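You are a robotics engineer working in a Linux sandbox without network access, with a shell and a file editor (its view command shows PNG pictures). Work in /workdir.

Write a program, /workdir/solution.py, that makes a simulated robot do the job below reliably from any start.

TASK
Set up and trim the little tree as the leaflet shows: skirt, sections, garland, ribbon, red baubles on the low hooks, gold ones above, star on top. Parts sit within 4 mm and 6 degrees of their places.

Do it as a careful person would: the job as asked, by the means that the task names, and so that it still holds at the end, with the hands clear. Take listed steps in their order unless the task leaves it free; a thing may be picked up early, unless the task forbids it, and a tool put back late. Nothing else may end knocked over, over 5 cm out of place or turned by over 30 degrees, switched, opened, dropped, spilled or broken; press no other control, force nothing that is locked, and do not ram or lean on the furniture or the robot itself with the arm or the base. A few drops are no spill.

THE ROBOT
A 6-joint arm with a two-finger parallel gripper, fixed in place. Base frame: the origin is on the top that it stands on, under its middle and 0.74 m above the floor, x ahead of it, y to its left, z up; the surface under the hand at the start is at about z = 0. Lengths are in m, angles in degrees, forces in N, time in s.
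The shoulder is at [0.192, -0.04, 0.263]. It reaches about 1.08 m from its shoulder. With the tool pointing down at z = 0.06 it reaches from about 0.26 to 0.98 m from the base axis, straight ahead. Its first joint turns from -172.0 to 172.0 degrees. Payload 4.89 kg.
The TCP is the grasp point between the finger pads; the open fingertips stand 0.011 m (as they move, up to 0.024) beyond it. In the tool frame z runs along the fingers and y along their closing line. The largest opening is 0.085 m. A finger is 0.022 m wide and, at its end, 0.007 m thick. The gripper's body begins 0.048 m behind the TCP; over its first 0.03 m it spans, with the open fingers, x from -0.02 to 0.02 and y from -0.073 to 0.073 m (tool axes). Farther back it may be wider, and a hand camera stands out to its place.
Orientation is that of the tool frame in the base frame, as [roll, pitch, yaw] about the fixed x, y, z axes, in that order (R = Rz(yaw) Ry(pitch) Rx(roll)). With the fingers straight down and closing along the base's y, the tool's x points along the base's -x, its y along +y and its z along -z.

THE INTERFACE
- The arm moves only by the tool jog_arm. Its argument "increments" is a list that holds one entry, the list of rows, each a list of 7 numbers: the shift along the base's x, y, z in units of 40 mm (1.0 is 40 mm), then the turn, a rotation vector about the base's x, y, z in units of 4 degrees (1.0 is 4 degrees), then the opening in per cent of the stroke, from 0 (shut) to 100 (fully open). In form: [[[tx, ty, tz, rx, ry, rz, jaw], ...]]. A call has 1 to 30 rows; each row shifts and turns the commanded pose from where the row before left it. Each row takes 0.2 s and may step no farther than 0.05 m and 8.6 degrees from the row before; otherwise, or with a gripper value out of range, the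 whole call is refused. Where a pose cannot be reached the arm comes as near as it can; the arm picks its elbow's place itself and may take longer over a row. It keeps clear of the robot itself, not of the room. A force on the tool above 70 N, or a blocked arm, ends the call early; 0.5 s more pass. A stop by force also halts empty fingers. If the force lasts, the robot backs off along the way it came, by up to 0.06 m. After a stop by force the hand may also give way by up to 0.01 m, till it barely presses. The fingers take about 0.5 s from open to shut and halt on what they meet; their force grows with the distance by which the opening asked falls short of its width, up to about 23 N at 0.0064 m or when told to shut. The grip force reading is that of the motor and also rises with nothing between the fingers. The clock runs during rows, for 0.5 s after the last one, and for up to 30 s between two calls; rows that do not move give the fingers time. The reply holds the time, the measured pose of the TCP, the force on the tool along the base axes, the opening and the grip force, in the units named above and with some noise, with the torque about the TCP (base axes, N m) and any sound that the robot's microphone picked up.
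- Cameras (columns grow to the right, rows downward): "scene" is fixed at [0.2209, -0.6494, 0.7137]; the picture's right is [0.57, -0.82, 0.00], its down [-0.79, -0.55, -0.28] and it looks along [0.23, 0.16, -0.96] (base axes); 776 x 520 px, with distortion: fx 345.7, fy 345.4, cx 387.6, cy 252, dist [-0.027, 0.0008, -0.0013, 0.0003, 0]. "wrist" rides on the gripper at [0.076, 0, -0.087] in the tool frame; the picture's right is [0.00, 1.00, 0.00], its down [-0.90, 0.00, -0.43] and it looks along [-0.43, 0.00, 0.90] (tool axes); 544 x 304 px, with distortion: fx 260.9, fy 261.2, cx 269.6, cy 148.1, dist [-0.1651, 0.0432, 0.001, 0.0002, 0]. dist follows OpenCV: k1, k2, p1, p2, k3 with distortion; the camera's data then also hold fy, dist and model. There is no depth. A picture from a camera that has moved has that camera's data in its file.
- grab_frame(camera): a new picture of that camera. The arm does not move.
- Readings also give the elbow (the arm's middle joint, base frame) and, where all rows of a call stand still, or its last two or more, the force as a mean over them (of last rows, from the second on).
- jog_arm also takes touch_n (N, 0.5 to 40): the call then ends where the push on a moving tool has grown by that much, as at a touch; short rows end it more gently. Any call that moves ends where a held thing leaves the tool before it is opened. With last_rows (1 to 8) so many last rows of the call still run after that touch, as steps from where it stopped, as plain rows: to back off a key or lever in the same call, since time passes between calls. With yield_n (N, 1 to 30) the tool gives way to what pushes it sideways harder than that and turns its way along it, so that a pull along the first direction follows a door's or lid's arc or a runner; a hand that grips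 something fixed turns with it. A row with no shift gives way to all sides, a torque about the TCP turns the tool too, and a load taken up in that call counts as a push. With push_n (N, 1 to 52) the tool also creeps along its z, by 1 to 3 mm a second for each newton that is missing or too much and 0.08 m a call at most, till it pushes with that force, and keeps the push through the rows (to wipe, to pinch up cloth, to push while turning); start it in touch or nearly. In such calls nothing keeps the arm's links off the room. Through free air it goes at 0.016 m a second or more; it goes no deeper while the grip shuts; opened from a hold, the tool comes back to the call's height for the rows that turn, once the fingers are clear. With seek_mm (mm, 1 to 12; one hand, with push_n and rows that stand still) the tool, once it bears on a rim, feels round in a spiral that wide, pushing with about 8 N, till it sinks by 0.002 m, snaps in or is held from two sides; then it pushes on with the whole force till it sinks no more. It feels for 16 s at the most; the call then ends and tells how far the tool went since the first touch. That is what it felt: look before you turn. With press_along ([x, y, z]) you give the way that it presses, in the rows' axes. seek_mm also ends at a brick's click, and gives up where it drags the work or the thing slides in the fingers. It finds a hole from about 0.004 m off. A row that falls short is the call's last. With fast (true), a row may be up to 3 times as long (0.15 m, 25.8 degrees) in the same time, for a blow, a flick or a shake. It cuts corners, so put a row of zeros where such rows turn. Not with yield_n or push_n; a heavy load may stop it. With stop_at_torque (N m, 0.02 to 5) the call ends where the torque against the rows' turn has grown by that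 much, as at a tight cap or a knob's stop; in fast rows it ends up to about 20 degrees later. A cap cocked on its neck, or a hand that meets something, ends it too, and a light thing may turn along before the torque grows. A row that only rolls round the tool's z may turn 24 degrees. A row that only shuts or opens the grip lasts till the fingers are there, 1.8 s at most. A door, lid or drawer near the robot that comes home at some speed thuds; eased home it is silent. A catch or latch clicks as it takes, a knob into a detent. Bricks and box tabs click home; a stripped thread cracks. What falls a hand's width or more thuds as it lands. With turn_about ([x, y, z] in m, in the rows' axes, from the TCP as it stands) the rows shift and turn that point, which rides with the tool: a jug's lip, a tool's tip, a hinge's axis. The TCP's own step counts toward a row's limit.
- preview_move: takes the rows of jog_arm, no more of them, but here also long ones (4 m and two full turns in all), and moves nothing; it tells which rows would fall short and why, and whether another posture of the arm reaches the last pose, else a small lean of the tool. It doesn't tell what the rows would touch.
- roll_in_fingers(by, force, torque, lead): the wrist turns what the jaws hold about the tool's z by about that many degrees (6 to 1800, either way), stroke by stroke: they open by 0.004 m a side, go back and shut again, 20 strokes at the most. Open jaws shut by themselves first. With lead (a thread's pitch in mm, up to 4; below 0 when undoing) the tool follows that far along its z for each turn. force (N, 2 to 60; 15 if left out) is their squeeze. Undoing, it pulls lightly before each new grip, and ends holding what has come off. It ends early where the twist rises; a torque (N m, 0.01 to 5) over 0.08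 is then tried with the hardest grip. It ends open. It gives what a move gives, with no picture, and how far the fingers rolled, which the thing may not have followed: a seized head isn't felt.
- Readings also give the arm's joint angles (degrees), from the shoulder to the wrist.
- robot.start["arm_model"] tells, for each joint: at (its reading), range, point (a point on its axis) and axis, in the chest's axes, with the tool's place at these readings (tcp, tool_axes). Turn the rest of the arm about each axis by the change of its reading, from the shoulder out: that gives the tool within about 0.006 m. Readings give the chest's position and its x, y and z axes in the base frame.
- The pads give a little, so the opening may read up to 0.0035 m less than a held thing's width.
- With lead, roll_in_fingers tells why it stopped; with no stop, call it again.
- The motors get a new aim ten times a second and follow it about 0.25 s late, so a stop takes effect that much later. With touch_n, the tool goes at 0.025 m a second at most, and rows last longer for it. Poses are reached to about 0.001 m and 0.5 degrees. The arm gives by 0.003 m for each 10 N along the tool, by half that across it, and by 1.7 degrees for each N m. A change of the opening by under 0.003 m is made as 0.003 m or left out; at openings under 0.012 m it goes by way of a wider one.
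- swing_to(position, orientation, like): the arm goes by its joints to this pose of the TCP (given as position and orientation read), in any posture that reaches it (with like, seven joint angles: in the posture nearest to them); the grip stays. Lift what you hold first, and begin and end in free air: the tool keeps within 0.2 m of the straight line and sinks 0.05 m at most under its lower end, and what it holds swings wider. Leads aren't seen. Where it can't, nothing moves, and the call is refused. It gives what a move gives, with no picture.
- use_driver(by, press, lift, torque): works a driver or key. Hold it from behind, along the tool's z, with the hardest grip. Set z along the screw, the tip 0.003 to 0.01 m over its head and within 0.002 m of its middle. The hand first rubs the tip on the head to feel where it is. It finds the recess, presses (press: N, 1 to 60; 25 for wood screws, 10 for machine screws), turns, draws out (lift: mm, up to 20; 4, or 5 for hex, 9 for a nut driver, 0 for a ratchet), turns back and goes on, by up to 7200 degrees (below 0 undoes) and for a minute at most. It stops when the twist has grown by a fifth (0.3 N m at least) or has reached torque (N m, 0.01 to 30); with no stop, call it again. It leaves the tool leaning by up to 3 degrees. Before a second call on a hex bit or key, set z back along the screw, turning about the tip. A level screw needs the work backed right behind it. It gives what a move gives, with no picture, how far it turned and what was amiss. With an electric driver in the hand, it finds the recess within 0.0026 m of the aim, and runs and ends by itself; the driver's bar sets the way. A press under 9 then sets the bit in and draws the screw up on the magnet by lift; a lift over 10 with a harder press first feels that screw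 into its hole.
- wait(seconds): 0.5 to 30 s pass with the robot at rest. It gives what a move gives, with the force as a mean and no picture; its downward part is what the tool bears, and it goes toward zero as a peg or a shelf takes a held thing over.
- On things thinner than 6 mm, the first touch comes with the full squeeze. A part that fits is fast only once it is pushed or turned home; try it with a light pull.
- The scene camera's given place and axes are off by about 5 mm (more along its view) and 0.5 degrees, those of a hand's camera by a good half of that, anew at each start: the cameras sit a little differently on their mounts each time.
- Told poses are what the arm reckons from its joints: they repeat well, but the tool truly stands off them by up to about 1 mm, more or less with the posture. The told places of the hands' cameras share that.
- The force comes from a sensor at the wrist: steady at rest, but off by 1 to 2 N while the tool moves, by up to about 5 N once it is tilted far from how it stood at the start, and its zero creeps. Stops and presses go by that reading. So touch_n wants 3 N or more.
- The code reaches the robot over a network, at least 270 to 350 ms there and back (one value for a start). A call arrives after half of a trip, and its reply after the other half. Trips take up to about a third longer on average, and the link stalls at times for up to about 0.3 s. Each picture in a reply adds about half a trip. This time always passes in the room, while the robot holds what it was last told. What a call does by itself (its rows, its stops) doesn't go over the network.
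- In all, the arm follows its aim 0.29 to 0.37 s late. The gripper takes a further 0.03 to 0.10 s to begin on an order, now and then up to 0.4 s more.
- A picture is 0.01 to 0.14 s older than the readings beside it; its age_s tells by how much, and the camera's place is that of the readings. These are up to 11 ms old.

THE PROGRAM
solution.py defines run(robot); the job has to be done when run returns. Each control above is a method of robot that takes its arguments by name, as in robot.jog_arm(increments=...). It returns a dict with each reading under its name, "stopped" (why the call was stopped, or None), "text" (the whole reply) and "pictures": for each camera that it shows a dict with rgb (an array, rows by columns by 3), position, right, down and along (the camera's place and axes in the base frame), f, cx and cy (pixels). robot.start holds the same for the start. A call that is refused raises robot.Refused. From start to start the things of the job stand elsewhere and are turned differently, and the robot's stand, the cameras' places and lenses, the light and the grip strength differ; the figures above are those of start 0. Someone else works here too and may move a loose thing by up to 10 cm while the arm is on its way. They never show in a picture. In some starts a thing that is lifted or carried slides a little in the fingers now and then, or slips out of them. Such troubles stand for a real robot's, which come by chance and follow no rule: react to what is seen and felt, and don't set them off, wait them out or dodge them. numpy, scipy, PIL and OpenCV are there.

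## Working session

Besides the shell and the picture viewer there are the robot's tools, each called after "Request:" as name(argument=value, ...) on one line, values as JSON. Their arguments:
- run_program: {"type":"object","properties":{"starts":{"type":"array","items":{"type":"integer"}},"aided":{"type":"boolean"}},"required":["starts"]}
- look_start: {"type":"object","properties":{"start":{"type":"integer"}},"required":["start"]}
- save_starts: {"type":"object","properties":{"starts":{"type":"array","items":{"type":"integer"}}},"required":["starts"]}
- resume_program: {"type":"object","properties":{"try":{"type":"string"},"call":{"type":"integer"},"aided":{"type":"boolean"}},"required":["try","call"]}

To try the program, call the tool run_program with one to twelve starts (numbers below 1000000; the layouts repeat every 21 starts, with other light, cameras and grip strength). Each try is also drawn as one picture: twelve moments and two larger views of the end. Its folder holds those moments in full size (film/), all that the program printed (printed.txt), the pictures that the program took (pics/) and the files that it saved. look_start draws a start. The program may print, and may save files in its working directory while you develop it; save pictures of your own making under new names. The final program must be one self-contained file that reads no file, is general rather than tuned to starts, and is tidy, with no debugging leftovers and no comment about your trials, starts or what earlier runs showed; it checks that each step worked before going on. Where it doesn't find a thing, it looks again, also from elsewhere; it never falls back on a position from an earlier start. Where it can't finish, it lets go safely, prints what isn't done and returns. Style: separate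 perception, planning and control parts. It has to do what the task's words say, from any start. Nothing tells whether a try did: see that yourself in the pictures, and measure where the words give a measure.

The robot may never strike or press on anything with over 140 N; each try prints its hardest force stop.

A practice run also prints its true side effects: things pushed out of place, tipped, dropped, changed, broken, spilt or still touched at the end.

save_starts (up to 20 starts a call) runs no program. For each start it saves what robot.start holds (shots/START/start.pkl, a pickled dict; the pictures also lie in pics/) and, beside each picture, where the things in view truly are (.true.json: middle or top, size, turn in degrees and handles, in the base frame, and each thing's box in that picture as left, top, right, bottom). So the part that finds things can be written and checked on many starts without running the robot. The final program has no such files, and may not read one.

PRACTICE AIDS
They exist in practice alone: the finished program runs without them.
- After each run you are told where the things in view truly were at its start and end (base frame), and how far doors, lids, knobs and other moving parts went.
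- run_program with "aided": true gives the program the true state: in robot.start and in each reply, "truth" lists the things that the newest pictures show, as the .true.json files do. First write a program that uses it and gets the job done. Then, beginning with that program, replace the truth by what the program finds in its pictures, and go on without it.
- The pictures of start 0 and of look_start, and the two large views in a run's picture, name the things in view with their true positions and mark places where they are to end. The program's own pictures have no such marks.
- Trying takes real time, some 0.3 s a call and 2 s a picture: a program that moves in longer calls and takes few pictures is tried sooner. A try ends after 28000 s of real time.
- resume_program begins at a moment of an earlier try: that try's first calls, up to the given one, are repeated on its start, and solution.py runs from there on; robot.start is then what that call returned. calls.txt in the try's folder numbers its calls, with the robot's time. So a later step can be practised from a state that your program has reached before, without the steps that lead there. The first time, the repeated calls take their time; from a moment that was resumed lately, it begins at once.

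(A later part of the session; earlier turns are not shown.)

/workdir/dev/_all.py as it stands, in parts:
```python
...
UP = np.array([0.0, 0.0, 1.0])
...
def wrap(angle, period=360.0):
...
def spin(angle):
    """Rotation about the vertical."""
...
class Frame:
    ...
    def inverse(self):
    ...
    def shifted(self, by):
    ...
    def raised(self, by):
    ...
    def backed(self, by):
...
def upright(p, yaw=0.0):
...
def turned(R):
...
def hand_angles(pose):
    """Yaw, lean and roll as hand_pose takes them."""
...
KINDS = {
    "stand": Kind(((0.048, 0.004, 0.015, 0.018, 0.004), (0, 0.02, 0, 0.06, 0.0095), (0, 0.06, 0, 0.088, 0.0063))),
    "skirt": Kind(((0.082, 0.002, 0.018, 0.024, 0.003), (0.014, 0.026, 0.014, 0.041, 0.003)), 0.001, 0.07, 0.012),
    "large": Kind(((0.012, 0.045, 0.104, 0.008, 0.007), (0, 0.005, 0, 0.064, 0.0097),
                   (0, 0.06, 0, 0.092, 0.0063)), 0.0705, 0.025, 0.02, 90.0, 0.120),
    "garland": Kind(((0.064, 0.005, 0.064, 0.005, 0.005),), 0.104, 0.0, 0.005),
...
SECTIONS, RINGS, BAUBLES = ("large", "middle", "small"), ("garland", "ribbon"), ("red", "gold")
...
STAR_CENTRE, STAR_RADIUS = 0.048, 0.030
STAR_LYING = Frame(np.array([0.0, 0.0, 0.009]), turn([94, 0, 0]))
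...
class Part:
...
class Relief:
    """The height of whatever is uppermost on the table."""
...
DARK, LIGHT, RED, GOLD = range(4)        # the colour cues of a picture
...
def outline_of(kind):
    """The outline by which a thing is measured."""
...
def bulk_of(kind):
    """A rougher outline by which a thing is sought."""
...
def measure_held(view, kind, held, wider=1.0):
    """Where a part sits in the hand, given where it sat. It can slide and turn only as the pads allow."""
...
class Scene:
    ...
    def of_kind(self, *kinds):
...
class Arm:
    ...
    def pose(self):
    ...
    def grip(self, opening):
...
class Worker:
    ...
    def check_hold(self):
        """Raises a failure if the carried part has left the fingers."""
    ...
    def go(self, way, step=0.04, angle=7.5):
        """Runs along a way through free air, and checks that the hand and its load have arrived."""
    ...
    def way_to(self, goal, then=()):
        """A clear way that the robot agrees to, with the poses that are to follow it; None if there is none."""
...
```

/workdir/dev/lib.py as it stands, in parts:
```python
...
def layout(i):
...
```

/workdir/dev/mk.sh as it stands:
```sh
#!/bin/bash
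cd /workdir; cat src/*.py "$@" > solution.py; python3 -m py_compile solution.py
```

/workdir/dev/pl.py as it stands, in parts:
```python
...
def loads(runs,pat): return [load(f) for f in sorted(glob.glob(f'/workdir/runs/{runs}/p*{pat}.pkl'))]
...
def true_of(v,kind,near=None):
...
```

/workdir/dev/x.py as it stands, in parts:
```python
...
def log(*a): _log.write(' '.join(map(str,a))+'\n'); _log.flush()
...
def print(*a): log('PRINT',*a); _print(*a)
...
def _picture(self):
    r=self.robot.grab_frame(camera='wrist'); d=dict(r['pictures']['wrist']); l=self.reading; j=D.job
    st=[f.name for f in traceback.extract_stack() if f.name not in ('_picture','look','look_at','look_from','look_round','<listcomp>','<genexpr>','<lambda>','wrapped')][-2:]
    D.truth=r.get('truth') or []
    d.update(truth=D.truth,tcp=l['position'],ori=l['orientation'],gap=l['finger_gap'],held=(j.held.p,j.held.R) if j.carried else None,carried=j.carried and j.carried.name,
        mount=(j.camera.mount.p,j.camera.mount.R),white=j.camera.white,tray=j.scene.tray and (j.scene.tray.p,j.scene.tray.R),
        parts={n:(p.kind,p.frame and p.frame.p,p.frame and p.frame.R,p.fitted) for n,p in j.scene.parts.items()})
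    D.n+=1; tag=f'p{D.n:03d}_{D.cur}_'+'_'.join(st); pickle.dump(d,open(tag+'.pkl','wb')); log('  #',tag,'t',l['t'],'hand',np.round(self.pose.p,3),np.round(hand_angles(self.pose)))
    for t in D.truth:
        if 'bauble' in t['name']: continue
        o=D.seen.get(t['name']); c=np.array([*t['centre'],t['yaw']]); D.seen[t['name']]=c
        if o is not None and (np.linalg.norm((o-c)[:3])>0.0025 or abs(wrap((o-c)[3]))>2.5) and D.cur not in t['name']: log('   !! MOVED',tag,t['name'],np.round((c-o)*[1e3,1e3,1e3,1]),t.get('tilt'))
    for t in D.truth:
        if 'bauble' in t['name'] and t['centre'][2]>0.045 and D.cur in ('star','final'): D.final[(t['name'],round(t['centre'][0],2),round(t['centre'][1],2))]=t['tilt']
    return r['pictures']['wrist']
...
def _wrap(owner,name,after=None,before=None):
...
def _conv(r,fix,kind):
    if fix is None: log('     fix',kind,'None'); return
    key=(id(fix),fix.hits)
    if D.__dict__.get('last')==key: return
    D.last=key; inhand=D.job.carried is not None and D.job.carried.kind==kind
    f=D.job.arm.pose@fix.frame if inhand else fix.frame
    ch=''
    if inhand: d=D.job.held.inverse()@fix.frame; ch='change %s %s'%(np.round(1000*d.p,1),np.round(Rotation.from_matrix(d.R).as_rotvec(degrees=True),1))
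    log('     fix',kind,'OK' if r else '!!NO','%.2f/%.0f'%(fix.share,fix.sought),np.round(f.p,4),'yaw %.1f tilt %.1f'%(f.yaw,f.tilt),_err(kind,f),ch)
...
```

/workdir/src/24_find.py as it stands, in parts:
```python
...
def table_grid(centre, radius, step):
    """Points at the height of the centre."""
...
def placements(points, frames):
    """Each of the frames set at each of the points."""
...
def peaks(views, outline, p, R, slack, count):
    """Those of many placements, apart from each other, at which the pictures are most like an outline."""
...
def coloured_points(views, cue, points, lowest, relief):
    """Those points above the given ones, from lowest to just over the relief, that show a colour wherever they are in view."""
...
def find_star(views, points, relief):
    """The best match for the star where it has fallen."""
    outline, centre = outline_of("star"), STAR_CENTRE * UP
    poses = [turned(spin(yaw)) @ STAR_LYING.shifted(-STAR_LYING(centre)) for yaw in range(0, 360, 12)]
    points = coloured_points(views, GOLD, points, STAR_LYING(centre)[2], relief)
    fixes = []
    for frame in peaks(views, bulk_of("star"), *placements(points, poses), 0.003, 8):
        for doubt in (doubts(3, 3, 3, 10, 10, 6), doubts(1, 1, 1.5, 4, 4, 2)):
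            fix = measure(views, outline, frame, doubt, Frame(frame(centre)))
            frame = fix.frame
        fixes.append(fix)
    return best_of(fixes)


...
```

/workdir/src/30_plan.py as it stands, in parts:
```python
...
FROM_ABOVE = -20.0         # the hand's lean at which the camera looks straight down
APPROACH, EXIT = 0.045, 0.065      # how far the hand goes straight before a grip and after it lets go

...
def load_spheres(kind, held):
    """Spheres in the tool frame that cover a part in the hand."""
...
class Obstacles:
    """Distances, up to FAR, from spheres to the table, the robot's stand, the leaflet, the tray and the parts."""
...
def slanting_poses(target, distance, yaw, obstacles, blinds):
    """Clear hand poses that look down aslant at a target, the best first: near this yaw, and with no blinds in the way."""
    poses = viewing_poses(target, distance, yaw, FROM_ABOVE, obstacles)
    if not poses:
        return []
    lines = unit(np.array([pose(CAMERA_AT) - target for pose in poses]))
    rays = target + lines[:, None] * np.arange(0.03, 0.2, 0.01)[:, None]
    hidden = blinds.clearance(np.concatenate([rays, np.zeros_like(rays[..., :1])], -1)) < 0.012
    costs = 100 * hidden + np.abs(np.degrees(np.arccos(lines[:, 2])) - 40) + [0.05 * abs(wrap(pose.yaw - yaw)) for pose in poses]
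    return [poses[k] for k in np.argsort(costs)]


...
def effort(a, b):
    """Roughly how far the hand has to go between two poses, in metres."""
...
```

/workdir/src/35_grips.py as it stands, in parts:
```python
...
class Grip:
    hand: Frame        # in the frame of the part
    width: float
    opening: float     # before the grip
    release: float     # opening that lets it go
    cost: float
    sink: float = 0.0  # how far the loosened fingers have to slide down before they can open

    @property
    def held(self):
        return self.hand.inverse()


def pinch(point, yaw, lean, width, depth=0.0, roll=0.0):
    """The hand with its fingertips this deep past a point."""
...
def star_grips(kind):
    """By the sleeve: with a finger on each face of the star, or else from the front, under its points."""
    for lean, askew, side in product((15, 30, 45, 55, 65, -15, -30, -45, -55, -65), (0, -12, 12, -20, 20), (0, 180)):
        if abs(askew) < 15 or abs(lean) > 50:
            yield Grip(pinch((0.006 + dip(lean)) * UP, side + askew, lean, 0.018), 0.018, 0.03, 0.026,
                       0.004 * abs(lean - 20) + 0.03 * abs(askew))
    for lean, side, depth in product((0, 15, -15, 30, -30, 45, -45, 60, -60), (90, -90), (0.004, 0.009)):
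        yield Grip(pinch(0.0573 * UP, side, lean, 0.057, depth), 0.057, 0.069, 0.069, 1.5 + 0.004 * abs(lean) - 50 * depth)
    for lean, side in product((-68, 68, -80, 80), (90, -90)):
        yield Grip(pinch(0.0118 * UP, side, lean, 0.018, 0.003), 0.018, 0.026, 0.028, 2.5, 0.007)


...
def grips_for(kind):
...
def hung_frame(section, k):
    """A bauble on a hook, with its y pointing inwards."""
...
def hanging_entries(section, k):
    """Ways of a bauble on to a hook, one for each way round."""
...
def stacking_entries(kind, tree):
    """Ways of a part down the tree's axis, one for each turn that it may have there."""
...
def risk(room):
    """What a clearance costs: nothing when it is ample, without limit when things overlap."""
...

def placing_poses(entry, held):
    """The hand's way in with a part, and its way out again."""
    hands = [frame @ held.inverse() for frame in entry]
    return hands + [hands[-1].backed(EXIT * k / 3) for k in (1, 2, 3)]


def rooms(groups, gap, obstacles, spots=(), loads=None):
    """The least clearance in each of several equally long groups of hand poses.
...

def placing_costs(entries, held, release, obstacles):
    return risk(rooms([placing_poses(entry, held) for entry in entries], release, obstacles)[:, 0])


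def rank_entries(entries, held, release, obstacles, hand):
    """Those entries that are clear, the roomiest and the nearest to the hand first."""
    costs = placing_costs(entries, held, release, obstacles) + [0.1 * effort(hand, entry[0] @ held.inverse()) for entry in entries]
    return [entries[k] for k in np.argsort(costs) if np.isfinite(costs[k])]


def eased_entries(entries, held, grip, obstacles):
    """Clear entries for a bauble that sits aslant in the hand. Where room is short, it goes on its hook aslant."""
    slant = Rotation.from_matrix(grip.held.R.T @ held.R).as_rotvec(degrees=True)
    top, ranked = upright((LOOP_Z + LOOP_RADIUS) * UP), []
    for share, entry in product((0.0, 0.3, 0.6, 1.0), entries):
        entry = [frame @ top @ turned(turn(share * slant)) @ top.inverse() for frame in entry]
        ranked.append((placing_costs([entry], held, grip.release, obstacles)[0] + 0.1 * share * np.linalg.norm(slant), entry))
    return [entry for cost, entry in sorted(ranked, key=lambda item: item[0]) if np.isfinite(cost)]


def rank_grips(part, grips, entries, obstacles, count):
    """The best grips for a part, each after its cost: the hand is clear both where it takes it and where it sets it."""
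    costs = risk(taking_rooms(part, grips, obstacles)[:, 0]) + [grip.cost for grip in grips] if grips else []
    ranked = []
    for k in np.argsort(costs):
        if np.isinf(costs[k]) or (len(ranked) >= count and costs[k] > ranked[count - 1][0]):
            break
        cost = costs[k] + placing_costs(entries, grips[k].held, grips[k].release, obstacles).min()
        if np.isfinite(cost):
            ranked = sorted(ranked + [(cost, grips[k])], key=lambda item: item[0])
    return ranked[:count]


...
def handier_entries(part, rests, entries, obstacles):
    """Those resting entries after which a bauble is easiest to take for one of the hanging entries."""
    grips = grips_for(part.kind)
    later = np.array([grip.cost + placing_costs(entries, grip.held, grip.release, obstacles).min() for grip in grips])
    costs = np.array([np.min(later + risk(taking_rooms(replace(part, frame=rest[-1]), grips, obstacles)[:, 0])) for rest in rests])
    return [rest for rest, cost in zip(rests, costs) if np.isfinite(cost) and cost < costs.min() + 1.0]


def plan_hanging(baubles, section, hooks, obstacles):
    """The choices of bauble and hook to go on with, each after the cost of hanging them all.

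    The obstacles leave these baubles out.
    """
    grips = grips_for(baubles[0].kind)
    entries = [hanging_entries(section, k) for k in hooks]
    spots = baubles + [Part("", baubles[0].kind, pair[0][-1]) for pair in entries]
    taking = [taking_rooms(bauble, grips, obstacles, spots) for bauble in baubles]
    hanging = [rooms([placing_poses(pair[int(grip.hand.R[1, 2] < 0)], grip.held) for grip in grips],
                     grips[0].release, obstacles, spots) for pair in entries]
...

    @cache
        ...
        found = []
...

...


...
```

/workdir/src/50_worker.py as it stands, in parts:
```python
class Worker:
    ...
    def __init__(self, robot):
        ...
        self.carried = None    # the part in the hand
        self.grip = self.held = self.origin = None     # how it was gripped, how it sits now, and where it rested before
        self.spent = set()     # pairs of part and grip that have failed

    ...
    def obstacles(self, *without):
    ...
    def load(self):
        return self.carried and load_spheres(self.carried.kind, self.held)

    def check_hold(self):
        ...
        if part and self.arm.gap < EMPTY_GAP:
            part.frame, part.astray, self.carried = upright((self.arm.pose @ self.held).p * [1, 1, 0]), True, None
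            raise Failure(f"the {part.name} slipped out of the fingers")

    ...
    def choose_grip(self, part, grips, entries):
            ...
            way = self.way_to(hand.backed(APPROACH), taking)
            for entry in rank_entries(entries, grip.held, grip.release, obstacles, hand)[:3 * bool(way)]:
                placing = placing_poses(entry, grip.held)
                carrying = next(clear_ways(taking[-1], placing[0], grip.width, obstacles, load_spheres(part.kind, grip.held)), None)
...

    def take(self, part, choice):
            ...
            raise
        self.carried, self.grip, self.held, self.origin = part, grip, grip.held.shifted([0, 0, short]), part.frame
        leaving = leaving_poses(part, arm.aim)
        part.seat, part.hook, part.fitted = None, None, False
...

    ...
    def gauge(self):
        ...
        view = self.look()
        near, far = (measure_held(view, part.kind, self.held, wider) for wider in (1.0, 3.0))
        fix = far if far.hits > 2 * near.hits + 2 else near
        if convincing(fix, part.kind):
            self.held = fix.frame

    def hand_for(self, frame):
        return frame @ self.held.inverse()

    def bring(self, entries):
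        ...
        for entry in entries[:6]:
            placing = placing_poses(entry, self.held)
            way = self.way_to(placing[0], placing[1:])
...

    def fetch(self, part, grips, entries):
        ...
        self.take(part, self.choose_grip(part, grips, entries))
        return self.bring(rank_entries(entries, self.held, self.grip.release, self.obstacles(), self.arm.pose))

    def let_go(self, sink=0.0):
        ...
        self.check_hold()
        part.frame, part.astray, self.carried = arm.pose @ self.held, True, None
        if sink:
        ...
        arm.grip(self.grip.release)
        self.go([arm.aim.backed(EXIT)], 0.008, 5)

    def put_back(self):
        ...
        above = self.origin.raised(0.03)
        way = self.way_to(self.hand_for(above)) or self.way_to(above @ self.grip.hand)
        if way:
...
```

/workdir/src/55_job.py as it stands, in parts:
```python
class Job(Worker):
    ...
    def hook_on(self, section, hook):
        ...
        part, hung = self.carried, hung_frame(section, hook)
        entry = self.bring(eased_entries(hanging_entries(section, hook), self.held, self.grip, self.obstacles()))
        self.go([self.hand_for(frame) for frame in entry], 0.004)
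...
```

View /workdir/view/a.png

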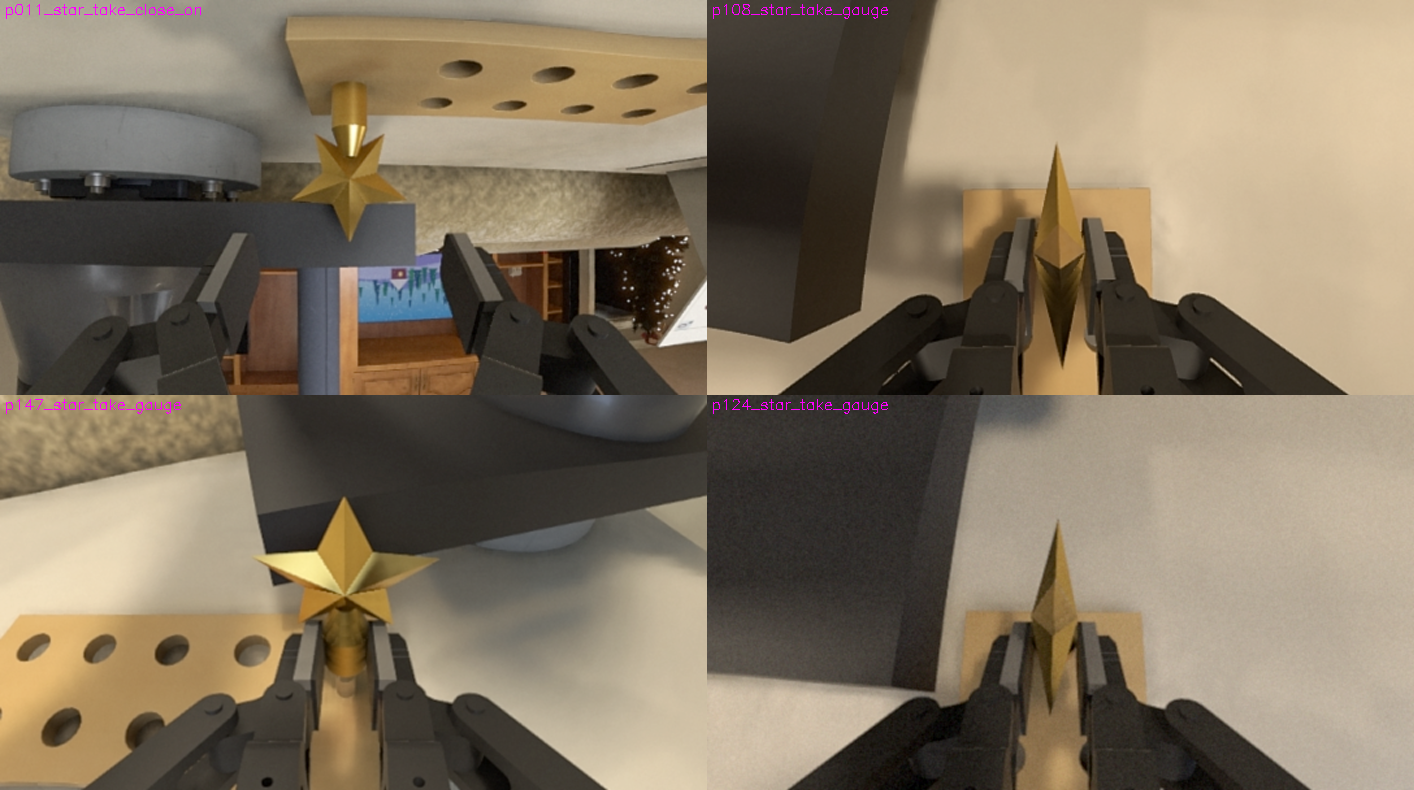

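```bash
cd /workdir && python3 - <<'E'
def sub(f,a,b,n=1):
    s=open(f).read(); assert s.count(a)>=1,(f,a); open(f,'w').write(s.replace(a,b) if n==0 else s.replace(a,b,n))
G='src/35_grips.py'
sub(G,'''    for lean, side, depth in product((0, 15, -15, 30, -30, 45, -45, 60, -60), (90, -90), (0.004, 0.009)):
        yield Grip(pinch(0.0573 * UP, side, lean, 0.057, depth), 0.057, 0.069, 0.069, 1.5 + 0.004 * abs(lean) - 50 * depth)
''','')
sub(G,'0.018, 0.026, 0.028, 2.5, 0.007)','0.018, 0.026, 0.028, 1.5, sink=0.007, retreat=0.021)')
sub(G,'''    sink: float = 0.0  # how far the loosened fingers have to slide down before they can open
''','''    sink: float = 0.0  # how far the loosened fingers have to slide down before they can open
    retreat: float = 0.06      # how far the hand then goes straight back
''')
sub('src/30_plan.py','APPROACH, EXIT = 0.045, 0.065      # how far the hand goes straight before a grip and after it lets go','APPROACH = 0.045           # how far the hand goes straight before a grip')
sub(G,'''def placing_poses(entry, held):''','''def placing_poses(entry, grip):''')
sub(G,'''    hands = [frame @ held.inverse() for frame in entry]
    return hands + [hands[-1].backed(EXIT * k / 3) for k in (1, 2, 3)]''','''    hands = [frame @ grip.hand for frame in entry]
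    return hands + [hands[-1].backed(grip.retreat * k / 3) for k in (1, 2, 3)]''')
sub(G,'''def placing_costs(entries, held, release, obstacles):
    return risk(rooms([placing_poses(entry, held) for entry in entries], release, obstacles)[:, 0])''','''def placing_costs(entries, grip, obstacles):
    return risk(rooms([placing_poses(entry, grip) for entry in entries], grip.release, obstacles)[:, 0])''')
sub(G,'def rank_entries(entries, held, release, obstacles, hand):','def rank_entries(entries, grip, obstacles, hand):')
sub(G,'placing_costs(entries, held, release, obstacles) + [0.1 * effort(hand, entry[0] @ held.inverse()) for entry in entries]','placing_costs(entries, grip, obstacles) + [0.1 * effort(hand, entry[0] @ grip.hand) for entry in entries]')
sub(G,'def eased_entries(entries, held, grip, obstacles):','def eased_entries(entries, grip, planned, obstacles):')
sub(G,'Rotation.from_matrix(grip.held.R.T @ held.R)','Rotation.from_matrix(planned.hand.R @ grip.held.R)')
sub(G,'placing_costs([entry], held, grip.release, obstacles)','placing_costs([entry], grip, obstacles)')
sub(G,'placing_costs(entries, grips[k].held, grips[k].release, obstacles)','placing_costs(entries, grips[k], obstacles)')
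sub(G,'placing_costs(entries, grip.held, grip.release, obstacles)','placing_costs(entries, grip, obstacles)')
sub(G,'placing_poses(pair[int(grip.hand.R[1, 2] < 0)], grip.held)','placing_poses(pair[int(grip.hand.R[1, 2] < 0)], grip)')
W='src/50_worker.py'
sub(W,'''        self.grip = self.held = self.origin = None     # how it was gripped, how it sits now, and where it rested before
''','''        self.planned = self.grip = None    # how it was to be gripped, and how it is
        self.origin = None     # where it rested before
''')
sub(W,'load_spheres(self.carried.kind, self.held)','load_spheres(self.carried.kind, self.grip.held)')
sub(W,'upright((self.arm.pose @ self.held).p * [1, 1, 0])','upright((self.arm.pose @ self.grip.held).p * [1, 1, 0])')
sub(W,'rank_entries(entries, grip.held, grip.release, obstacles, hand)','rank_entries(entries, grip, obstacles, hand)')
sub(W,'placing = placing_poses(entry, grip.held)','placing = placing_poses(entry, grip)')
sub(W,'''        self.carried, self.grip, self.held, self.origin = part, grip, grip.held.shifted([0, 0, short]), part.frame
''','''        self.carried, self.origin = part, part.frame
        self.planned, self.grip = grip, replace(grip, hand=grip.hand.backed(short))
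''')
sub(W,'measure_held(view, part.kind, self.held, wider)','measure_held(view, part.kind, self.grip.held, wider)')
sub(W,'self.held = fix.frame','self.grip = replace(self.grip, hand=fix.frame.inverse())')
sub(W,'return frame @ self.held.inverse()','return frame @ self.grip.hand')
sub(W,'placing_poses(entry, self.held)','placing_poses(entry, self.grip)')
sub(W,'rank_entries(entries, self.held, self.grip.release, self.obstacles(), self.arm.pose)','rank_entries(entries, self.grip, self.obstacles(), self.arm.pose)')
sub(W,'arm.pose @ self.held, True, None','arm.pose @ self.grip.held, True, None')
sub(W,'arm.aim.backed(EXIT)','arm.aim.backed(self.grip.retreat)')
sub(W,'above @ self.grip.hand','above @ self.planned.hand')
sub('src/55_job.py','hanging_entries(section, hook), self.held, self.grip, self.obstacles())','hanging_entries(section, hook), self.grip, self.planned, self.obstacles())')
sub('dev/x.py','held=(j.held.p,j.held.R)','held=(j.grip.held.p,j.grip.held.R)')
sub('dev/x.py','D.job.held.inverse()','D.job.grip.hand')
E
grep -n "self.held\|EXIT" src/*.py; cat >> dev/x.py <<'E'
_wrap(Arm,'grip',lambda r,s,o: o==0 and log('     shut to',s.gap))
E
cat > /tmp/ts.py <<'E'
exec(open('/workdir/dev/lib.py').read())
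front=[g for g in grips_for('star') if g.sink]; 
for i in range(21):
    try: P,tray=layout(i)
    except Exception as e: print(i,'no shot'); continue
    s=''
    for yaw in range(0,90,10):
        tree=upright(P['stand'].frame.p,yaw)
        built=[Part(k,k,tree.raised(KINDS[k].seat)) for k in ('skirt',)+SECTIONS+RINGS]
        built+=[Part('',c,hung_frame(built[1+j],k)) for j,c in enumerate(BAUBLES) for k in range(4)]
        obs=Obstacles(built,tray,upright([0.095,-0.876,0],-3)); E=stacking_entries('star',tree)
        r=rank_grips(P['star'],grips_for('star'),E,obs,3)
        n=[int(np.isfinite(placing_costs(E,g,obs)).sum()) for g in front[::2]]
        s+=' %s%.1f/%s'%('F' if r and r[0][1].sink else '',r[0][0] if r else np.inf,''.join(map(str,n)))
    print(i,s)
E
python3 /tmp/ts.py
```

```text
0  1.9/3302 1.9/1302 1.9/1312 1.9/1312 1.9/3312 1.9/3321 1.9/3410 1.9/3421 1.9/3322
1  2.1/3302 2.1/2302 2.1/2312 2.1/3312 2.1/4321 2.1/3310 2.1/3310 2.1/2221 2.1/3312
2  2.3/3312 2.3/2302 2.3/2312 2.3/3312 3.2/4310 3.6/3310 3.6/3310 3.6/2221 3.6/3312
3  2.2/0202 2.2/0212 2.2/1312 2.2/3312 2.2/3310 2.2/2210 2.2/2321 2.2/3312 2.2/2302
4  2.3/3302 2.3/1302 2.3/1313 2.3/1312 2.3/3312 2.3/3321 2.3/3410 2.3/3421 2.3/3321
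5  2.1/3302 2.1/1313 2.1/1312 2.1/2312 2.1/3322 2.1/4421 2.1/2310 2.1/2321 2.1/3322
6  2.0/3302 2.0/1302 2.0/1312 2.0/1312 2.0/3312 2.0/3321 2.0/3321 2.0/3421 2.0/3321
7  F4.7/3302 F4.7/1302 F4.7/1312 F4.7/1312 F4.7/3312 F4.7/3321 F4.7/3410 F4.7/3421 F4.7/3322
8  2.5/2302 2.5/2302 2.5/1312 2.5/2312 2.5/4310 2.5/3310 2.5/2321 2.5/2221 2.5/3312
9  F4.7/2312 F4.7/1212 F4.7/2312 F4.7/3312 F4.7/3220 F4.7/3310 F4.7/3321 F4.7/2221 F4.7/2212
10  2.4/2302 2.4/0202 2.4/1312 2.4/3312 2.4/3210 2.4/3310 2.4/2321 2.4/2221 2.4/3312
11  2.0/2302 2.0/1302 2.0/1312 2.0/1312 2.0/3312 2.0/3321 2.0/3310 2.0/3421 2.0/3312
12  2.6/2302 2.6/1313 2.6/1312 2.6/2312 2.6/3321 2.6/3310 2.6/2321 2.6/2221 2.6/3312
13  2.6/2312 2.6/1202 2.6/2312 2.6/4312 2.6/3220 2.6/3310 2.6/3321 2.6/2221 2.6/2212
14  1.9/2302 1.9/1202 1.9/1312 1.9/3312 1.9/3210 1.9/3310 1.9/2321 1.9/2221 1.9/3312
15  2.6/3302 2.6/1302 2.6/1313 2.6/1312 2.6/3312 2.6/3321 2.6/3410 2.6/3421 2.6/3321
16  2.4/3312 2.4/2313 2.4/2312 2.4/2312 2.4/4312 2.4/4321 2.4/4410 2.4/3421 2.4/3322
17  2.0/2302 2.0/1302 2.0/1312 2.0/1312 2.0/3312 2.0/3321 2.0/3321 2.0/3421 2.0/3312
18  2.1/3302 2.1/2313 2.1/1312 2.1/2312 2.1/3322 2.1/4421 2.1/3310 2.1/2321 2.1/3322
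19  F4.7/3312 F4.7/2312 F4.7/2322 F4.7/3322 F4.7/4320 F4.7/3310 F4.7/3310 F4.7/3221 F4.7/2222
20 no shot
```

```bash
cd /workdir && python3 - <<'E'
def sub(f,a,b,n=1):
    s=open(f).read(); assert s.count(a)>=1,(f,a); open(f,'w').write(s.replace(a,b) if n==0 else s.replace(a,b,n))
sub('src/24_find.py','''    """The best match for the star where it has fallen."""
    outline, centre = outline_of("star"), STAR_CENTRE * UP
    poses = [turned(spin(yaw)) @ STAR_LYING.shifted(-STAR_LYING(centre)) for yaw in range(0, 360, 12)]
    points = coloured_points(views, GOLD, points, STAR_LYING(centre)[2], relief)
    fixes = []
    for frame in peaks(views, bulk_of("star"), *placements(points, poses), 0.003, 8):
''','''    """The best match for the star, lying or standing."""
    outline, centre = outline_of("star"), STAR_CENTRE * UP
    frames, fixes = [], []
    for rest, turns, count in ((STAR_LYING, 360, 8), (upright(np.zeros(3)), 180, 3)):
        poses = [turned(spin(yaw)) @ rest.shifted(-rest(centre)) for yaw in range(0, turns, 12)]
        spots = coloured_points(views, GOLD, points, rest(centre)[2], relief)
        frames += peaks(views, bulk_of("star"), *placements(spots, poses), 0.003, count)
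    for frame in frames:
''')
E
cat > /tmp/tf.py <<'E'
exec(open('/workdir/dev/pl.py').read())
for run,pats in (('025_start26',('120_*','121_*','122_*')),('025_start26',('123_*','124_*')),('027_start9',('034_*','035_*','036_*'))):
    V=[loads(run,p)[0] for p in pats]; v=V[-1]; star=v.parts['star']
    t0=time.time(); relief=Relief([p for p in v.parts.values() if p is not star],v.tray)
    f=find_star(V,table_grid(star.middle*[1,1,0],0.13,0.004),relief); _,t=true_of(v,'star')
    print(f.share,f.sought,f.frame(0.039*UP),f.frame.yaw,f.frame.tilt,t['centre'],t['yaw'],time.time()-t0)
E
python3 /tmp/tf.py
```

```text
0.5677903428369638 196.0 [ 0.2172 -0.1843  0.0485] 112.43606573825652 0.1099078130098337 [0.217, -0.186, 0.049] 112.0 7.461102724075317
0.6064617322838824 115.0 [ 0.2173 -0.1851  0.0485] 111.55316175862615 1.1104996712685462 [0.217, -0.186, 0.049] 112.0 5.6603522300720215
0.43418288351920653 197.0 [ 0.1608 -0.177   0.0492] 98.2516844101105 0.5284270026801047 [0.159, -0.177, 0.049] 99.0 7.611413240432739
```

```bash
cd /workdir && grep -n "fix tray\|MOVED\|NOTE\|PRINT" runs/025_start9/log.txt | cut -c1-130 | head -22; sed -n 228,245p runs/025_start9/log.txt | cut -c1-170
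```

```text
12:     fix tray None
13:     fix tray OK 0.61/413 [ 0.1759 -0.2725  0.    ] yaw 96.3 tilt 0.0  
28:     fix tray OK 0.65/413 [ 0.1788 -0.2715 -0.    ] yaw 96.3 tilt 0.0  
103:NOTE push ribbon 3.0
110:NOTE push ribbon 2.6
135:     fix tray OK 0.62/169 [ 0.179  -0.2704 -0.    ] yaw 96.2 tilt 0.0  
151:     fix tray OK 0.67/165 [ 0.1786 -0.2706 -0.    ] yaw 96.2 tilt 0.0  
169:     fix tray OK 0.65/168 [ 0.1789 -0.2708 -0.    ] yaw 96.2 tilt 0.0  
185:     fix tray OK 0.67/143 [ 0.1789 -0.2707 -0.    ] yaw 96.1 tilt 0.0  
201:     fix tray OK 0.68/143 [ 0.1791 -0.2708 -0.    ] yaw 96.1 tilt 0.0  
217:     fix tray OK 0.66/166 [ 0.1788 -0.2713 -0.    ] yaw 96.1 tilt 0.0  
219:NOTE shift gold bauble 1
231:PRINT Trouble: there is no place to look from.
258:     fix tray OK 0.69/171 [ 0.1791 -0.2708 -0.    ] yaw 96.3 tilt 0.0  
274:     fix tray OK 0.70/166 [ 0.1789 -0.2711 -0.    ] yaw 96.2 tilt 0.0  
280:   !! MOVED p100_gold_take_gauge star topper [-2. -3.  0.  1.] 0
316:     fix tray OK 0.73/145 [ 0.1778 -0.2728 -0.    ] yaw 96.6 tilt 0.0  
318:PRINT Trouble: there is no way to grip the star.
351:     fix tray OK 0.71/146 [ 0.178  -0.2728 -0.    ] yaw 96.5 tilt 0.0  
353:PRINT Trouble: there is no way to grip the star.
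386:     fix tray OK 0.74/145 [ 0.1778 -0.2727 -0.    ] yaw 96.6 tilt 0.0  
388:PRINT Trouble: there is no way to grip the star.
     jog {'touch_n': 4} t 773.5 [0.2016, -0.2669, 0.0386] left [ 0.3  0.5 -1.9] F [-1.0, 0.2, -0.2] gap 0.028 stopped in row 21: the force on the tool changed by as much 
== gold t 778.2 cpu 84
  # p081_gold_locate_sight t 782.3 hand [ 0.153 -0.324  0.04 ] [ 47. -60.   0.]
PRINT Trouble: there is no place to look from.
     jog {'touch_n': 10} t 799.6 [0.1293, -0.3485, 0.0598] left [ 0.1 -0.6  0.5] F [-1.2, -1.8, -3.3] gap 0.0372 None
  # p082_gold_build_check_tree t 805.6 hand [ 0.261 -0.523  0.393] [ 45. -20.  -0.]
     fix large OK 0.79/46 [ 0.293  -0.4896  0.0703] yaw 20.4 tilt 0.0 err 1 1 -0 y0 tilt 0/0 
== gold t 805.6 cpu 100
  # p083_gold_locate_sight t 811.3 hand [ 0.207 -0.266  0.096] [30. 20.  0.]
  # p084_gold_locate_sight t 815.6 hand [ 0.208 -0.273  0.095] [-30.  20.   0.]
  # p085_gold_locate_sight t 828.1 hand [ 0.2   -0.276  0.095] [-105.   20.   -0.]
     fix ball OK 0.56/120 [ 0.2012 -0.2689  0.006 ] yaw 0.0 tilt 0.0 err 2 1 -0 tilt 0/9 
     fix loop OK 0.40/61 [ 0.2029 -0.267   0.0057] yaw -93.5 tilt 9.8 err 1 -1 -1 tilt 10/9 
  # p086_gold_fit_hang t 834.7 hand [ 0.198 -0.527  0.269] [-160.    5.    0.]
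     fix middle OK 0.29/31 [ 0.2926 -0.4905  0.1442] yaw 110.5 tilt 0.0 err 1 0 -0 y0 tilt 0/0 
   grip gold bauble 1 [90. 33.  0.] world [ 1. 27.  9.]
  # p087_gold_take_close_on t 846.7 hand [ 0.227 -0.278  0.077] [ 1. 27.  9.]
     fix gold OK 0.73/65 [ 0.2022 -0.2666  0.005 ] yaw -92.0 tilt 8.9 err 1 -0 -1 y-2 tilt 9/9 
```

```bash
cd /workdir && grep -h -A1 "NOTE slip" runs/0[12]*/log.txt | grep -v "^--" | paste - - | sed 's/  */ /g' | cut -c1-150; grep -l "slipped" runs/*/printed.txt | wc -l; ls runs | wc -l; grep -h "slipped" runs/*/printed.txt | sort | uniq -c
```

```text
NOTE slip at [ 0.3267 -0.5089 0.2794] from [ 0.2537 -0.069 0. ]	PRINT Trouble: the ribbon slipped out of the fingers.
NOTE slip at [ 0.4279 -0.3648 0.2304] from [ 0.4322 -0.28 0. ]	PRINT Trouble: the middle section slipped out of the fingers.
8
56
      1 Giving up: the skirt slipped out of the fingers.
      1 Trouble: the middle section slipped out of the fingers.
      4 Trouble: the ribbon slipped out of the fingers.
      3 Trouble: the skirt slipped out of the fingers.
```

```bash
cd /workdir && python3 - <<'E'
def sub(f,a,b,n=1):
    s=open(f).read(); assert s.count(a)>=1,(f,a); open(f,'w').write(s.replace(a,b) if n==0 else s.replace(a,b,n))
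sub('src/30_plan.py','''    costs = 100 * hidden + np.abs(np.degrees(np.arccos(lines[:, 2])) - 40) + [0.05 * abs(wrap(pose.yaw - yaw)) for pose in poses]
''','''    costs = 100 * hidden + np.abs(np.degrees(np.arccos(lines[:, 2])) - 40)
    costs += [0.05 * abs(wrap(pose.yaw - yaw)) + 0.3 * abs(hand_angles(pose)[1]) for pose in poses]
''')
E
cat > dev/drop.py <<'E'
# ---- dev: injected drops ----
class DR: todo=None; rng=None
def _bring_drop(s,entries):
    if DR.rng is None:
        DR.rng=np.random.default_rng(int(abs(s.scene.parts['stand'].frame.p[0]*1e7))); DR.todo=DROPS(DR.rng); log('NOTE drops',DR.todo)
    k=s.carried.kind
    if k not in DR.todo or not entries or (k in BAUBLES and DR.rng.random()<0.4 and sum(p.fitted for p in s.scene.of_kind(k))<3): return
    DR.todo.remove(k); way=s.way_to(placing_poses(entries[0],s.grip)[0])
    if not way: return
    f=DR.rng.uniform(*SPAN); s.go(way[:1+int(f*(len(way)-1))]); log('NOTE drop',s.carried.name,'%.2f'%f,(s.arm.pose@s.grip.held).p,'tree',s.tree.p[:2])
    s.arm.grip(s.arm.gap+0.015); s.arm.rest(); s.arm.grip(0); s.check_hold()
_wrap(Worker,'bring',before=_bring_drop)
E
cat > /tmp/d.py <<'E'
SPAN=(0.05,0.7)
def DROPS(rng): return ['red','gold','star']
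E
dev/mk.sh dev/x.py dev/drop.py /tmp/d.py
```

```text
(no output)
```

Request:
run_program(starts=[30,35,37,38], aided=true)

```text
start 30: the program ran to its end; ended at 876 s after 426 calls; force stops 0; side effects: none; picture: runs/028_start30/film.png
truly, at the start (base frame, m): little tree stand middle [0.292, -0.491, 0.047], turned 113.0 degrees; mini red bauble middle [0.21, -0.36, 0.034], turned 96.0 degrees; mini red bauble middle [0.206, -0.314, 0.034], turned 96.0 degrees; large tree section middle [0.297, -0.923, 0.047], turned 109.0 degrees; mini red bauble middle [0.201, -0.268, 0.034], turned 96.0 degrees; mini red bauble middle [0.196, -0.223, 0.034], turned 96.0 degrees; small tree section middle [0.449, -0.056, 0.05], turned 96.0 degrees; mini gold bauble middle [0.165, -0.365, 0.034], turned 96.0 degrees; mini gold bauble middle [0.16, -0.319, 0.034], turned 96.0 degrees; wired bead garland middle [0.222, -0.662, 0.005], turned 91.0 degrees; mini gold bauble middle [0.155, -0.273, 0.034], turned 96.0 degrees; mini gold bauble middle [0.15, -0.228, 0.034], turned 96.0 degrees; middle tree section middle [0.405, -0.272, 0.044], turned 86.0 degrees; wired ribbon hoop middle [0.187, -0.064, 0.009], turned 93.0 degrees; star topper middle [0.167, -0.175, 0.049], turned 96.0 degrees; little tree skirt middle [0.431, -0.671, 0.022], turned 89.0 degrees
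truly, at the end (base frame, m): mini red bauble middle [0.405, -0.45, 0.051], turned 111.0 degrees; large tree section middle [0.292, -0.491, 0.117], turned 110.0 degrees; mini red bauble middle [0.18, -0.533, 0.051], turned -70.0 degrees; mini red bauble middle [0.25, -0.378, 0.051], turned -160.0 degrees; small tree section middle [0.292, -0.492, 0.262], turned 104.0 degrees; mini gold bauble middle [0.382, -0.459, 0.125], turned 112.0 degrees; mini gold bauble middle [0.16, -0.323, 0.034], turned 93.0 degrees; wired bead garland middle [0.293, -0.49, 0.11], turned -129.0 degrees; mini gold bauble middle [0.208, -0.26, 0.017], turned 149.0 degrees; mini gold bauble middle [0.15, -0.231, 0.034], turned 98.0 degrees; middle tree section middle [0.292, -0.492, 0.188], turned 110.0 degrees; wired ribbon hoop middle [0.292, -0.492, 0.184], turned 23.0 degrees; star topper middle [0.168, -0.178, 0.049], turned 96.0 degrees; little tree skirt middle [0.291, -0.49, 0.023], turned 93.0 degrees; bauble holder middle [0.178, -0.274, 0.014], turned 96.0 degrees
Trouble: the gold bauble 3 slipped out of the fingers.
Trouble: there is no place to look from.
Trouble: there is no place to look from.
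Trouble: there is no place to look from.
Trouble: there is no place to look from.
Trouble: there is no place to look from.
Trouble: there is no place to look from.
Trouble: there is no place to look from.
Trouble: there is no place to look from.
Trouble: there is no place to look from.
Trouble: there is no place to look from.
Trouble: there is no place to look from.
Trouble: there is no place to look from.
Trouble: there is no place to look from.
Trouble: there is no place to look from.
Giving up: the same step keeps failing.
Not in place: gold bauble 2, gold bauble 3, gold bauble 4, star.

start 35: the program ran to its end; ended at 606 s after 291 calls; force stops 0; side effects: none; picture: runs/028_start35/film.png
truly, at the start (base frame, m): little tree stand middle [0.287, -0.516, 0.047], turned 98.0 degrees; mini red bauble middle [0.261, -0.399, 0.034], turned 88.0 degrees; mini red bauble middle [0.262, -0.353, 0.034], turned 88.0 degrees; large tree section middle [0.341, -0.907, 0.047], turned 97.0 degrees; mini red bauble middle [0.264, -0.307, 0.034], turned 88.0 degrees; mini red bauble middle [0.265, -0.261, 0.034], turned 88.0 degrees; small tree section middle [0.46, -0.059, 0.05], turned 82.0 degrees; mini gold bauble middle [0.215, -0.398, 0.034], turned 88.0 degrees; mini gold bauble middle [0.216, -0.352, 0.034], turned 88.0 degrees; wired bead garland middle [0.224, -0.665, 0.005], turned 86.0 degrees; mini gold bauble middle [0.218, -0.306, 0.034], turned 88.0 degrees; mini gold bauble middle [0.219, -0.26, 0.034], turned 88.0 degrees; middle tree section middle [0.425, -0.285, 0.044], turned 90.0 degrees; wired ribbon hoop middle [0.253, -0.069, 0.009], turned 72.0 degrees; star topper middle [0.244, -0.21, 0.049], turned 88.0 degrees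; little tree skirt middle [0.453, -0.66, 0.022], turned 91.0 degrees
truly, at the end (base frame, m): mini red bauble middle [0.261, -0.399, 0.034], turned 88.0 degrees; mini red bauble middle [0.246, -0.352, 0.038], turned 87.0 degrees; large tree section middle [0.287, -0.516, 0.117], turned 122.0 degrees; mini red bauble middle [0.264, -0.307, 0.034], turned 88.0 degrees; mini red bauble middle [0.265, -0.261, 0.034], turned 88.0 degrees; small tree section middle [0.286, -0.516, 0.262], turned 86.0 degrees; mini gold bauble middle [0.215, -0.398, 0.034], turned 88.0 degrees; mini gold bauble middle [0.216, -0.352, 0.034], turned 88.0 degrees; wired bead garland middle [0.287, -0.514, 0.11], turned -33.0 degrees; mini gold bauble middle [0.218, -0.306, 0.034], turned 88.0 degrees; mini gold bauble middle [0.219, -0.26, 0.034], turned 88.0 degrees; middle tree section middle [0.287, -0.516, 0.188], turned 121.0 degrees; wired ribbon hoop middle [0.287, -0.515, 0.184], turned -132.0 degrees; star topper middle [0.244, -0.211, 0.049], turned 88.0 degrees; little tree skirt middle [0.286, -0.514, 0.023], turned 98.0 degrees
Trouble: the red bauble 2 slipped out of the fingers.
Trouble: there is no place to look from.
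Trouble: there is no place to look from.
Trouble: there is no place to look from.
Trouble: there is no place to look from.
Trouble: there is no place to look from.
Trouble: there is no place to look from.
Trouble: there is no place to look from.
Trouble: there is no place to look from.
Trouble: there is no place to look from.
Trouble: there is no place to look from.
Trouble: there is no place to look from.
Trouble: there is no place to look from.
Trouble: there is no place to look from.
Trouble: there is no place to look from.
Trouble: there is no place to look from.
Giving up: the same step keeps failing.
Not in place: red bauble 1, red bauble 2, red bauble 3, red bauble 4, gold bauble 1, gold bauble 2, gold bauble 3, gold bauble 4, star.

start 37: the program ran to its end; ended at 632 s after 316 calls; force stops 0; side effects: none; picture: runs/028_start37/film.png
truly, at the start (base frame, m): little tree stand middle [0.352, -0.475, 0.047], turned 102.0 degrees; mini red bauble middle [0.265, -0.349, 0.034], turned 107.0 degrees; mini red bauble middle [0.252, -0.305, 0.034], turned 107.0 degrees; large tree section middle [0.392, -0.902, 0.047], turned 95.0 degrees; mini red bauble middle [0.238, -0.261, 0.034], turned 107.0 degrees; mini red bauble middle [0.225, -0.217, 0.034], turned 107.0 degrees; small tree section middle [0.466, -0.041, 0.05], turned 90.0 degrees; mini gold bauble middle [0.221, -0.362, 0.034], turned 107.0 degrees; mini gold bauble middle [0.208, -0.318, 0.034], turned 107.0 degrees; wired bead garland middle [0.22, -0.649, 0.005], turned 87.0 degrees; mini gold bauble middle [0.194, -0.274, 0.034], turned 107.0 degrees; mini gold bauble middle [0.181, -0.23, 0.034], turned 107.0 degrees; middle tree section middle [0.425, -0.285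, 0.044], turned 90.0 degrees; wired ribbon hoop middle [0.302, -0.043, 0.009], turned 75.0 degrees; star topper middle [0.189, -0.176, 0.049], turned 107.0 degrees; little tree skirt middle [0.416, -0.661, 0.022], turned 79.0 degrees
truly, at the end (base frame, m): mini red bauble middle [0.265, -0.349, 0.034], turned 107.0 degrees; mini red bauble middle [0.252, -0.305, 0.034], turned 107.0 degrees; large tree section middle [0.352, -0.475, 0.117], turned 139.0 degrees; mini red bauble middle [0.314, -0.23, 0.01], turned 126.0 degrees; mini red bauble middle [0.225, -0.217, 0.034], turned 107.0 degrees; small tree section middle [0.352, -0.475, 0.262], turned 88.0 degrees; mini gold bauble middle [0.221, -0.363, 0.034], turned 107.0 degrees; mini gold bauble middle [0.208, -0.318, 0.034], turned 107.0 degrees; wired bead garland middle [0.352, -0.475, 0.11], turned -179.0 degrees; mini gold bauble middle [0.194, -0.274, 0.034], turned 107.0 degrees; mini gold bauble middle [0.181, -0.23, 0.034], turned 107.0 degrees; middle tree section middle [0.352, -0.475, 0.188], turned 49.0 degrees; wired ribbon hoop middle [0.352, -0.473, 0.184], turned 67.0 degrees; star topper middle [0.189, -0.176, 0.049], turned 107.0 degrees; little tree skirt middle [0.351, -0.476, 0.023], turned 84.0 degrees
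Trouble: the red bauble 3 slipped out of the fingers.
Trouble: there is no place to look from.
Trouble: there is no place to look from.
Trouble: there is no place to look from.
Trouble: there is no place to look from.
Trouble: there is no place to look from.
Trouble: there is no place to look from.
Trouble: there is no place to look from.
Trouble: there is no place to look from.
Trouble: there is no place to look from.
Trouble: there is no place to look from.
Trouble: there is no place to look from.
Trouble: there is no place to look from.
Trouble: there is no place to look from.
Trouble: there is no place to look from.
Trouble: there is no place to look from.
Giving up: the same step keeps failing.
Not in place: red bauble 1, red bauble 2, red bauble 3, red bauble 4, gold bauble 1, gold bauble 2, gold bauble 3, gold bauble 4, star.

start 38: the program ran to its end; ended at 657 s after 326 calls; force stops 0; side effects: none; picture: runs/028_start38/film.png
truly, at the start (base frame, m): little tree stand middle [0.375, -0.513, 0.047], turned 95.0 degrees; mini red bauble middle [0.256, -0.428, 0.034], turned 98.0 degrees; mini red bauble middle [0.249, -0.382, 0.034], turned 98.0 degrees; large tree section middle [0.32, -0.886, 0.047], turned 85.0 degrees; mini red bauble middle [0.243, -0.337, 0.034], turned 98.0 degrees; mini red bauble middle [0.237, -0.291, 0.034], turned 98.0 degrees; small tree section middle [0.473, -0.091, 0.05], turned 84.0 degrees; mini gold bauble middle [0.21, -0.434, 0.034], turned 98.0 degrees; mini gold bauble middle [0.204, -0.389, 0.034], turned 98.0 degrees; wired bead garland middle [0.225, -0.576, 0.005], turned 94.0 degrees; mini gold bauble middle [0.198, -0.343, 0.034], turned 98.0 degrees; mini gold bauble middle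 [0.191, -0.297, 0.034], turned 98.0 degrees; middle tree section middle [0.426, -0.321, 0.044], turned 93.0 degrees; wired ribbon hoop middle [0.203, -0.137, 0.009], turned 93.0 degrees; star topper middle [0.207, -0.245, 0.049], turned 98.0 degrees; little tree skirt middle [0.435, -0.675, 0.022], turned 90.0 degrees
truly, at the end (base frame, m): mini red bauble middle [0.256, -0.428, 0.034], turned 98.0 degrees; mini red bauble middle [0.249, -0.382, 0.034], turned 98.0 degrees; large tree section middle [0.376, -0.514, 0.117], turned 90.0 degrees; mini red bauble middle [0.345, -0.287, 0.01], turned 118.0 degrees; mini red bauble middle [0.237, -0.291, 0.034], turned 98.0 degrees; small tree section middle [0.375, -0.514, 0.262], turned 83.0 degrees; mini gold bauble middle [0.21, -0.434, 0.034], turned 98.0 degrees; mini gold bauble middle [0.204, -0.389, 0.034], turned 98.0 degrees; wired bead garland middle [0.376, -0.513, 0.11], turned 19.0 degrees; mini gold bauble middle [0.198, -0.343, 0.034], turned 98.0 degrees; mini gold bauble middle [0.191, -0.298, 0.034], turned 98.0 degrees; middle tree section middle [0.375, -0.514, 0.188], turned 90.0 degrees; wired ribbon hoop middle [0.376, -0.512, 0.184], turned 97.0 degrees; star topper middle [0.207, -0.245, 0.049], turned 98.0 degrees; little tree skirt middle [0.375, -0.515, 0.023], turned 87.0 degrees
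Trouble: the red bauble 3 slipped out of the fingers.
Trouble: there is no place to look from.
Trouble: there is no place to look from.
Trouble: there is no place to look from.
Trouble: there is no place to look from.
Trouble: there is no place to look from.
Trouble: there is no place to look from.
Trouble: there is no place to look from.
Trouble: there is no place to look from.
Trouble: there is no place to look from.
Trouble: there is no place to look from.
Trouble: there is no place to look from.
Trouble: there is no place to look from.
Trouble: there is no place to look from.
Trouble: there is no place to look from.
Trouble: there is no place to look from.
Giving up: the same step keeps failing.
Not in place: red bauble 1, red bauble 2, red bauble 3, red bauble 4, gold bauble 1, gold bauble 2, gold bauble 3, gold bauble 4, star.
```

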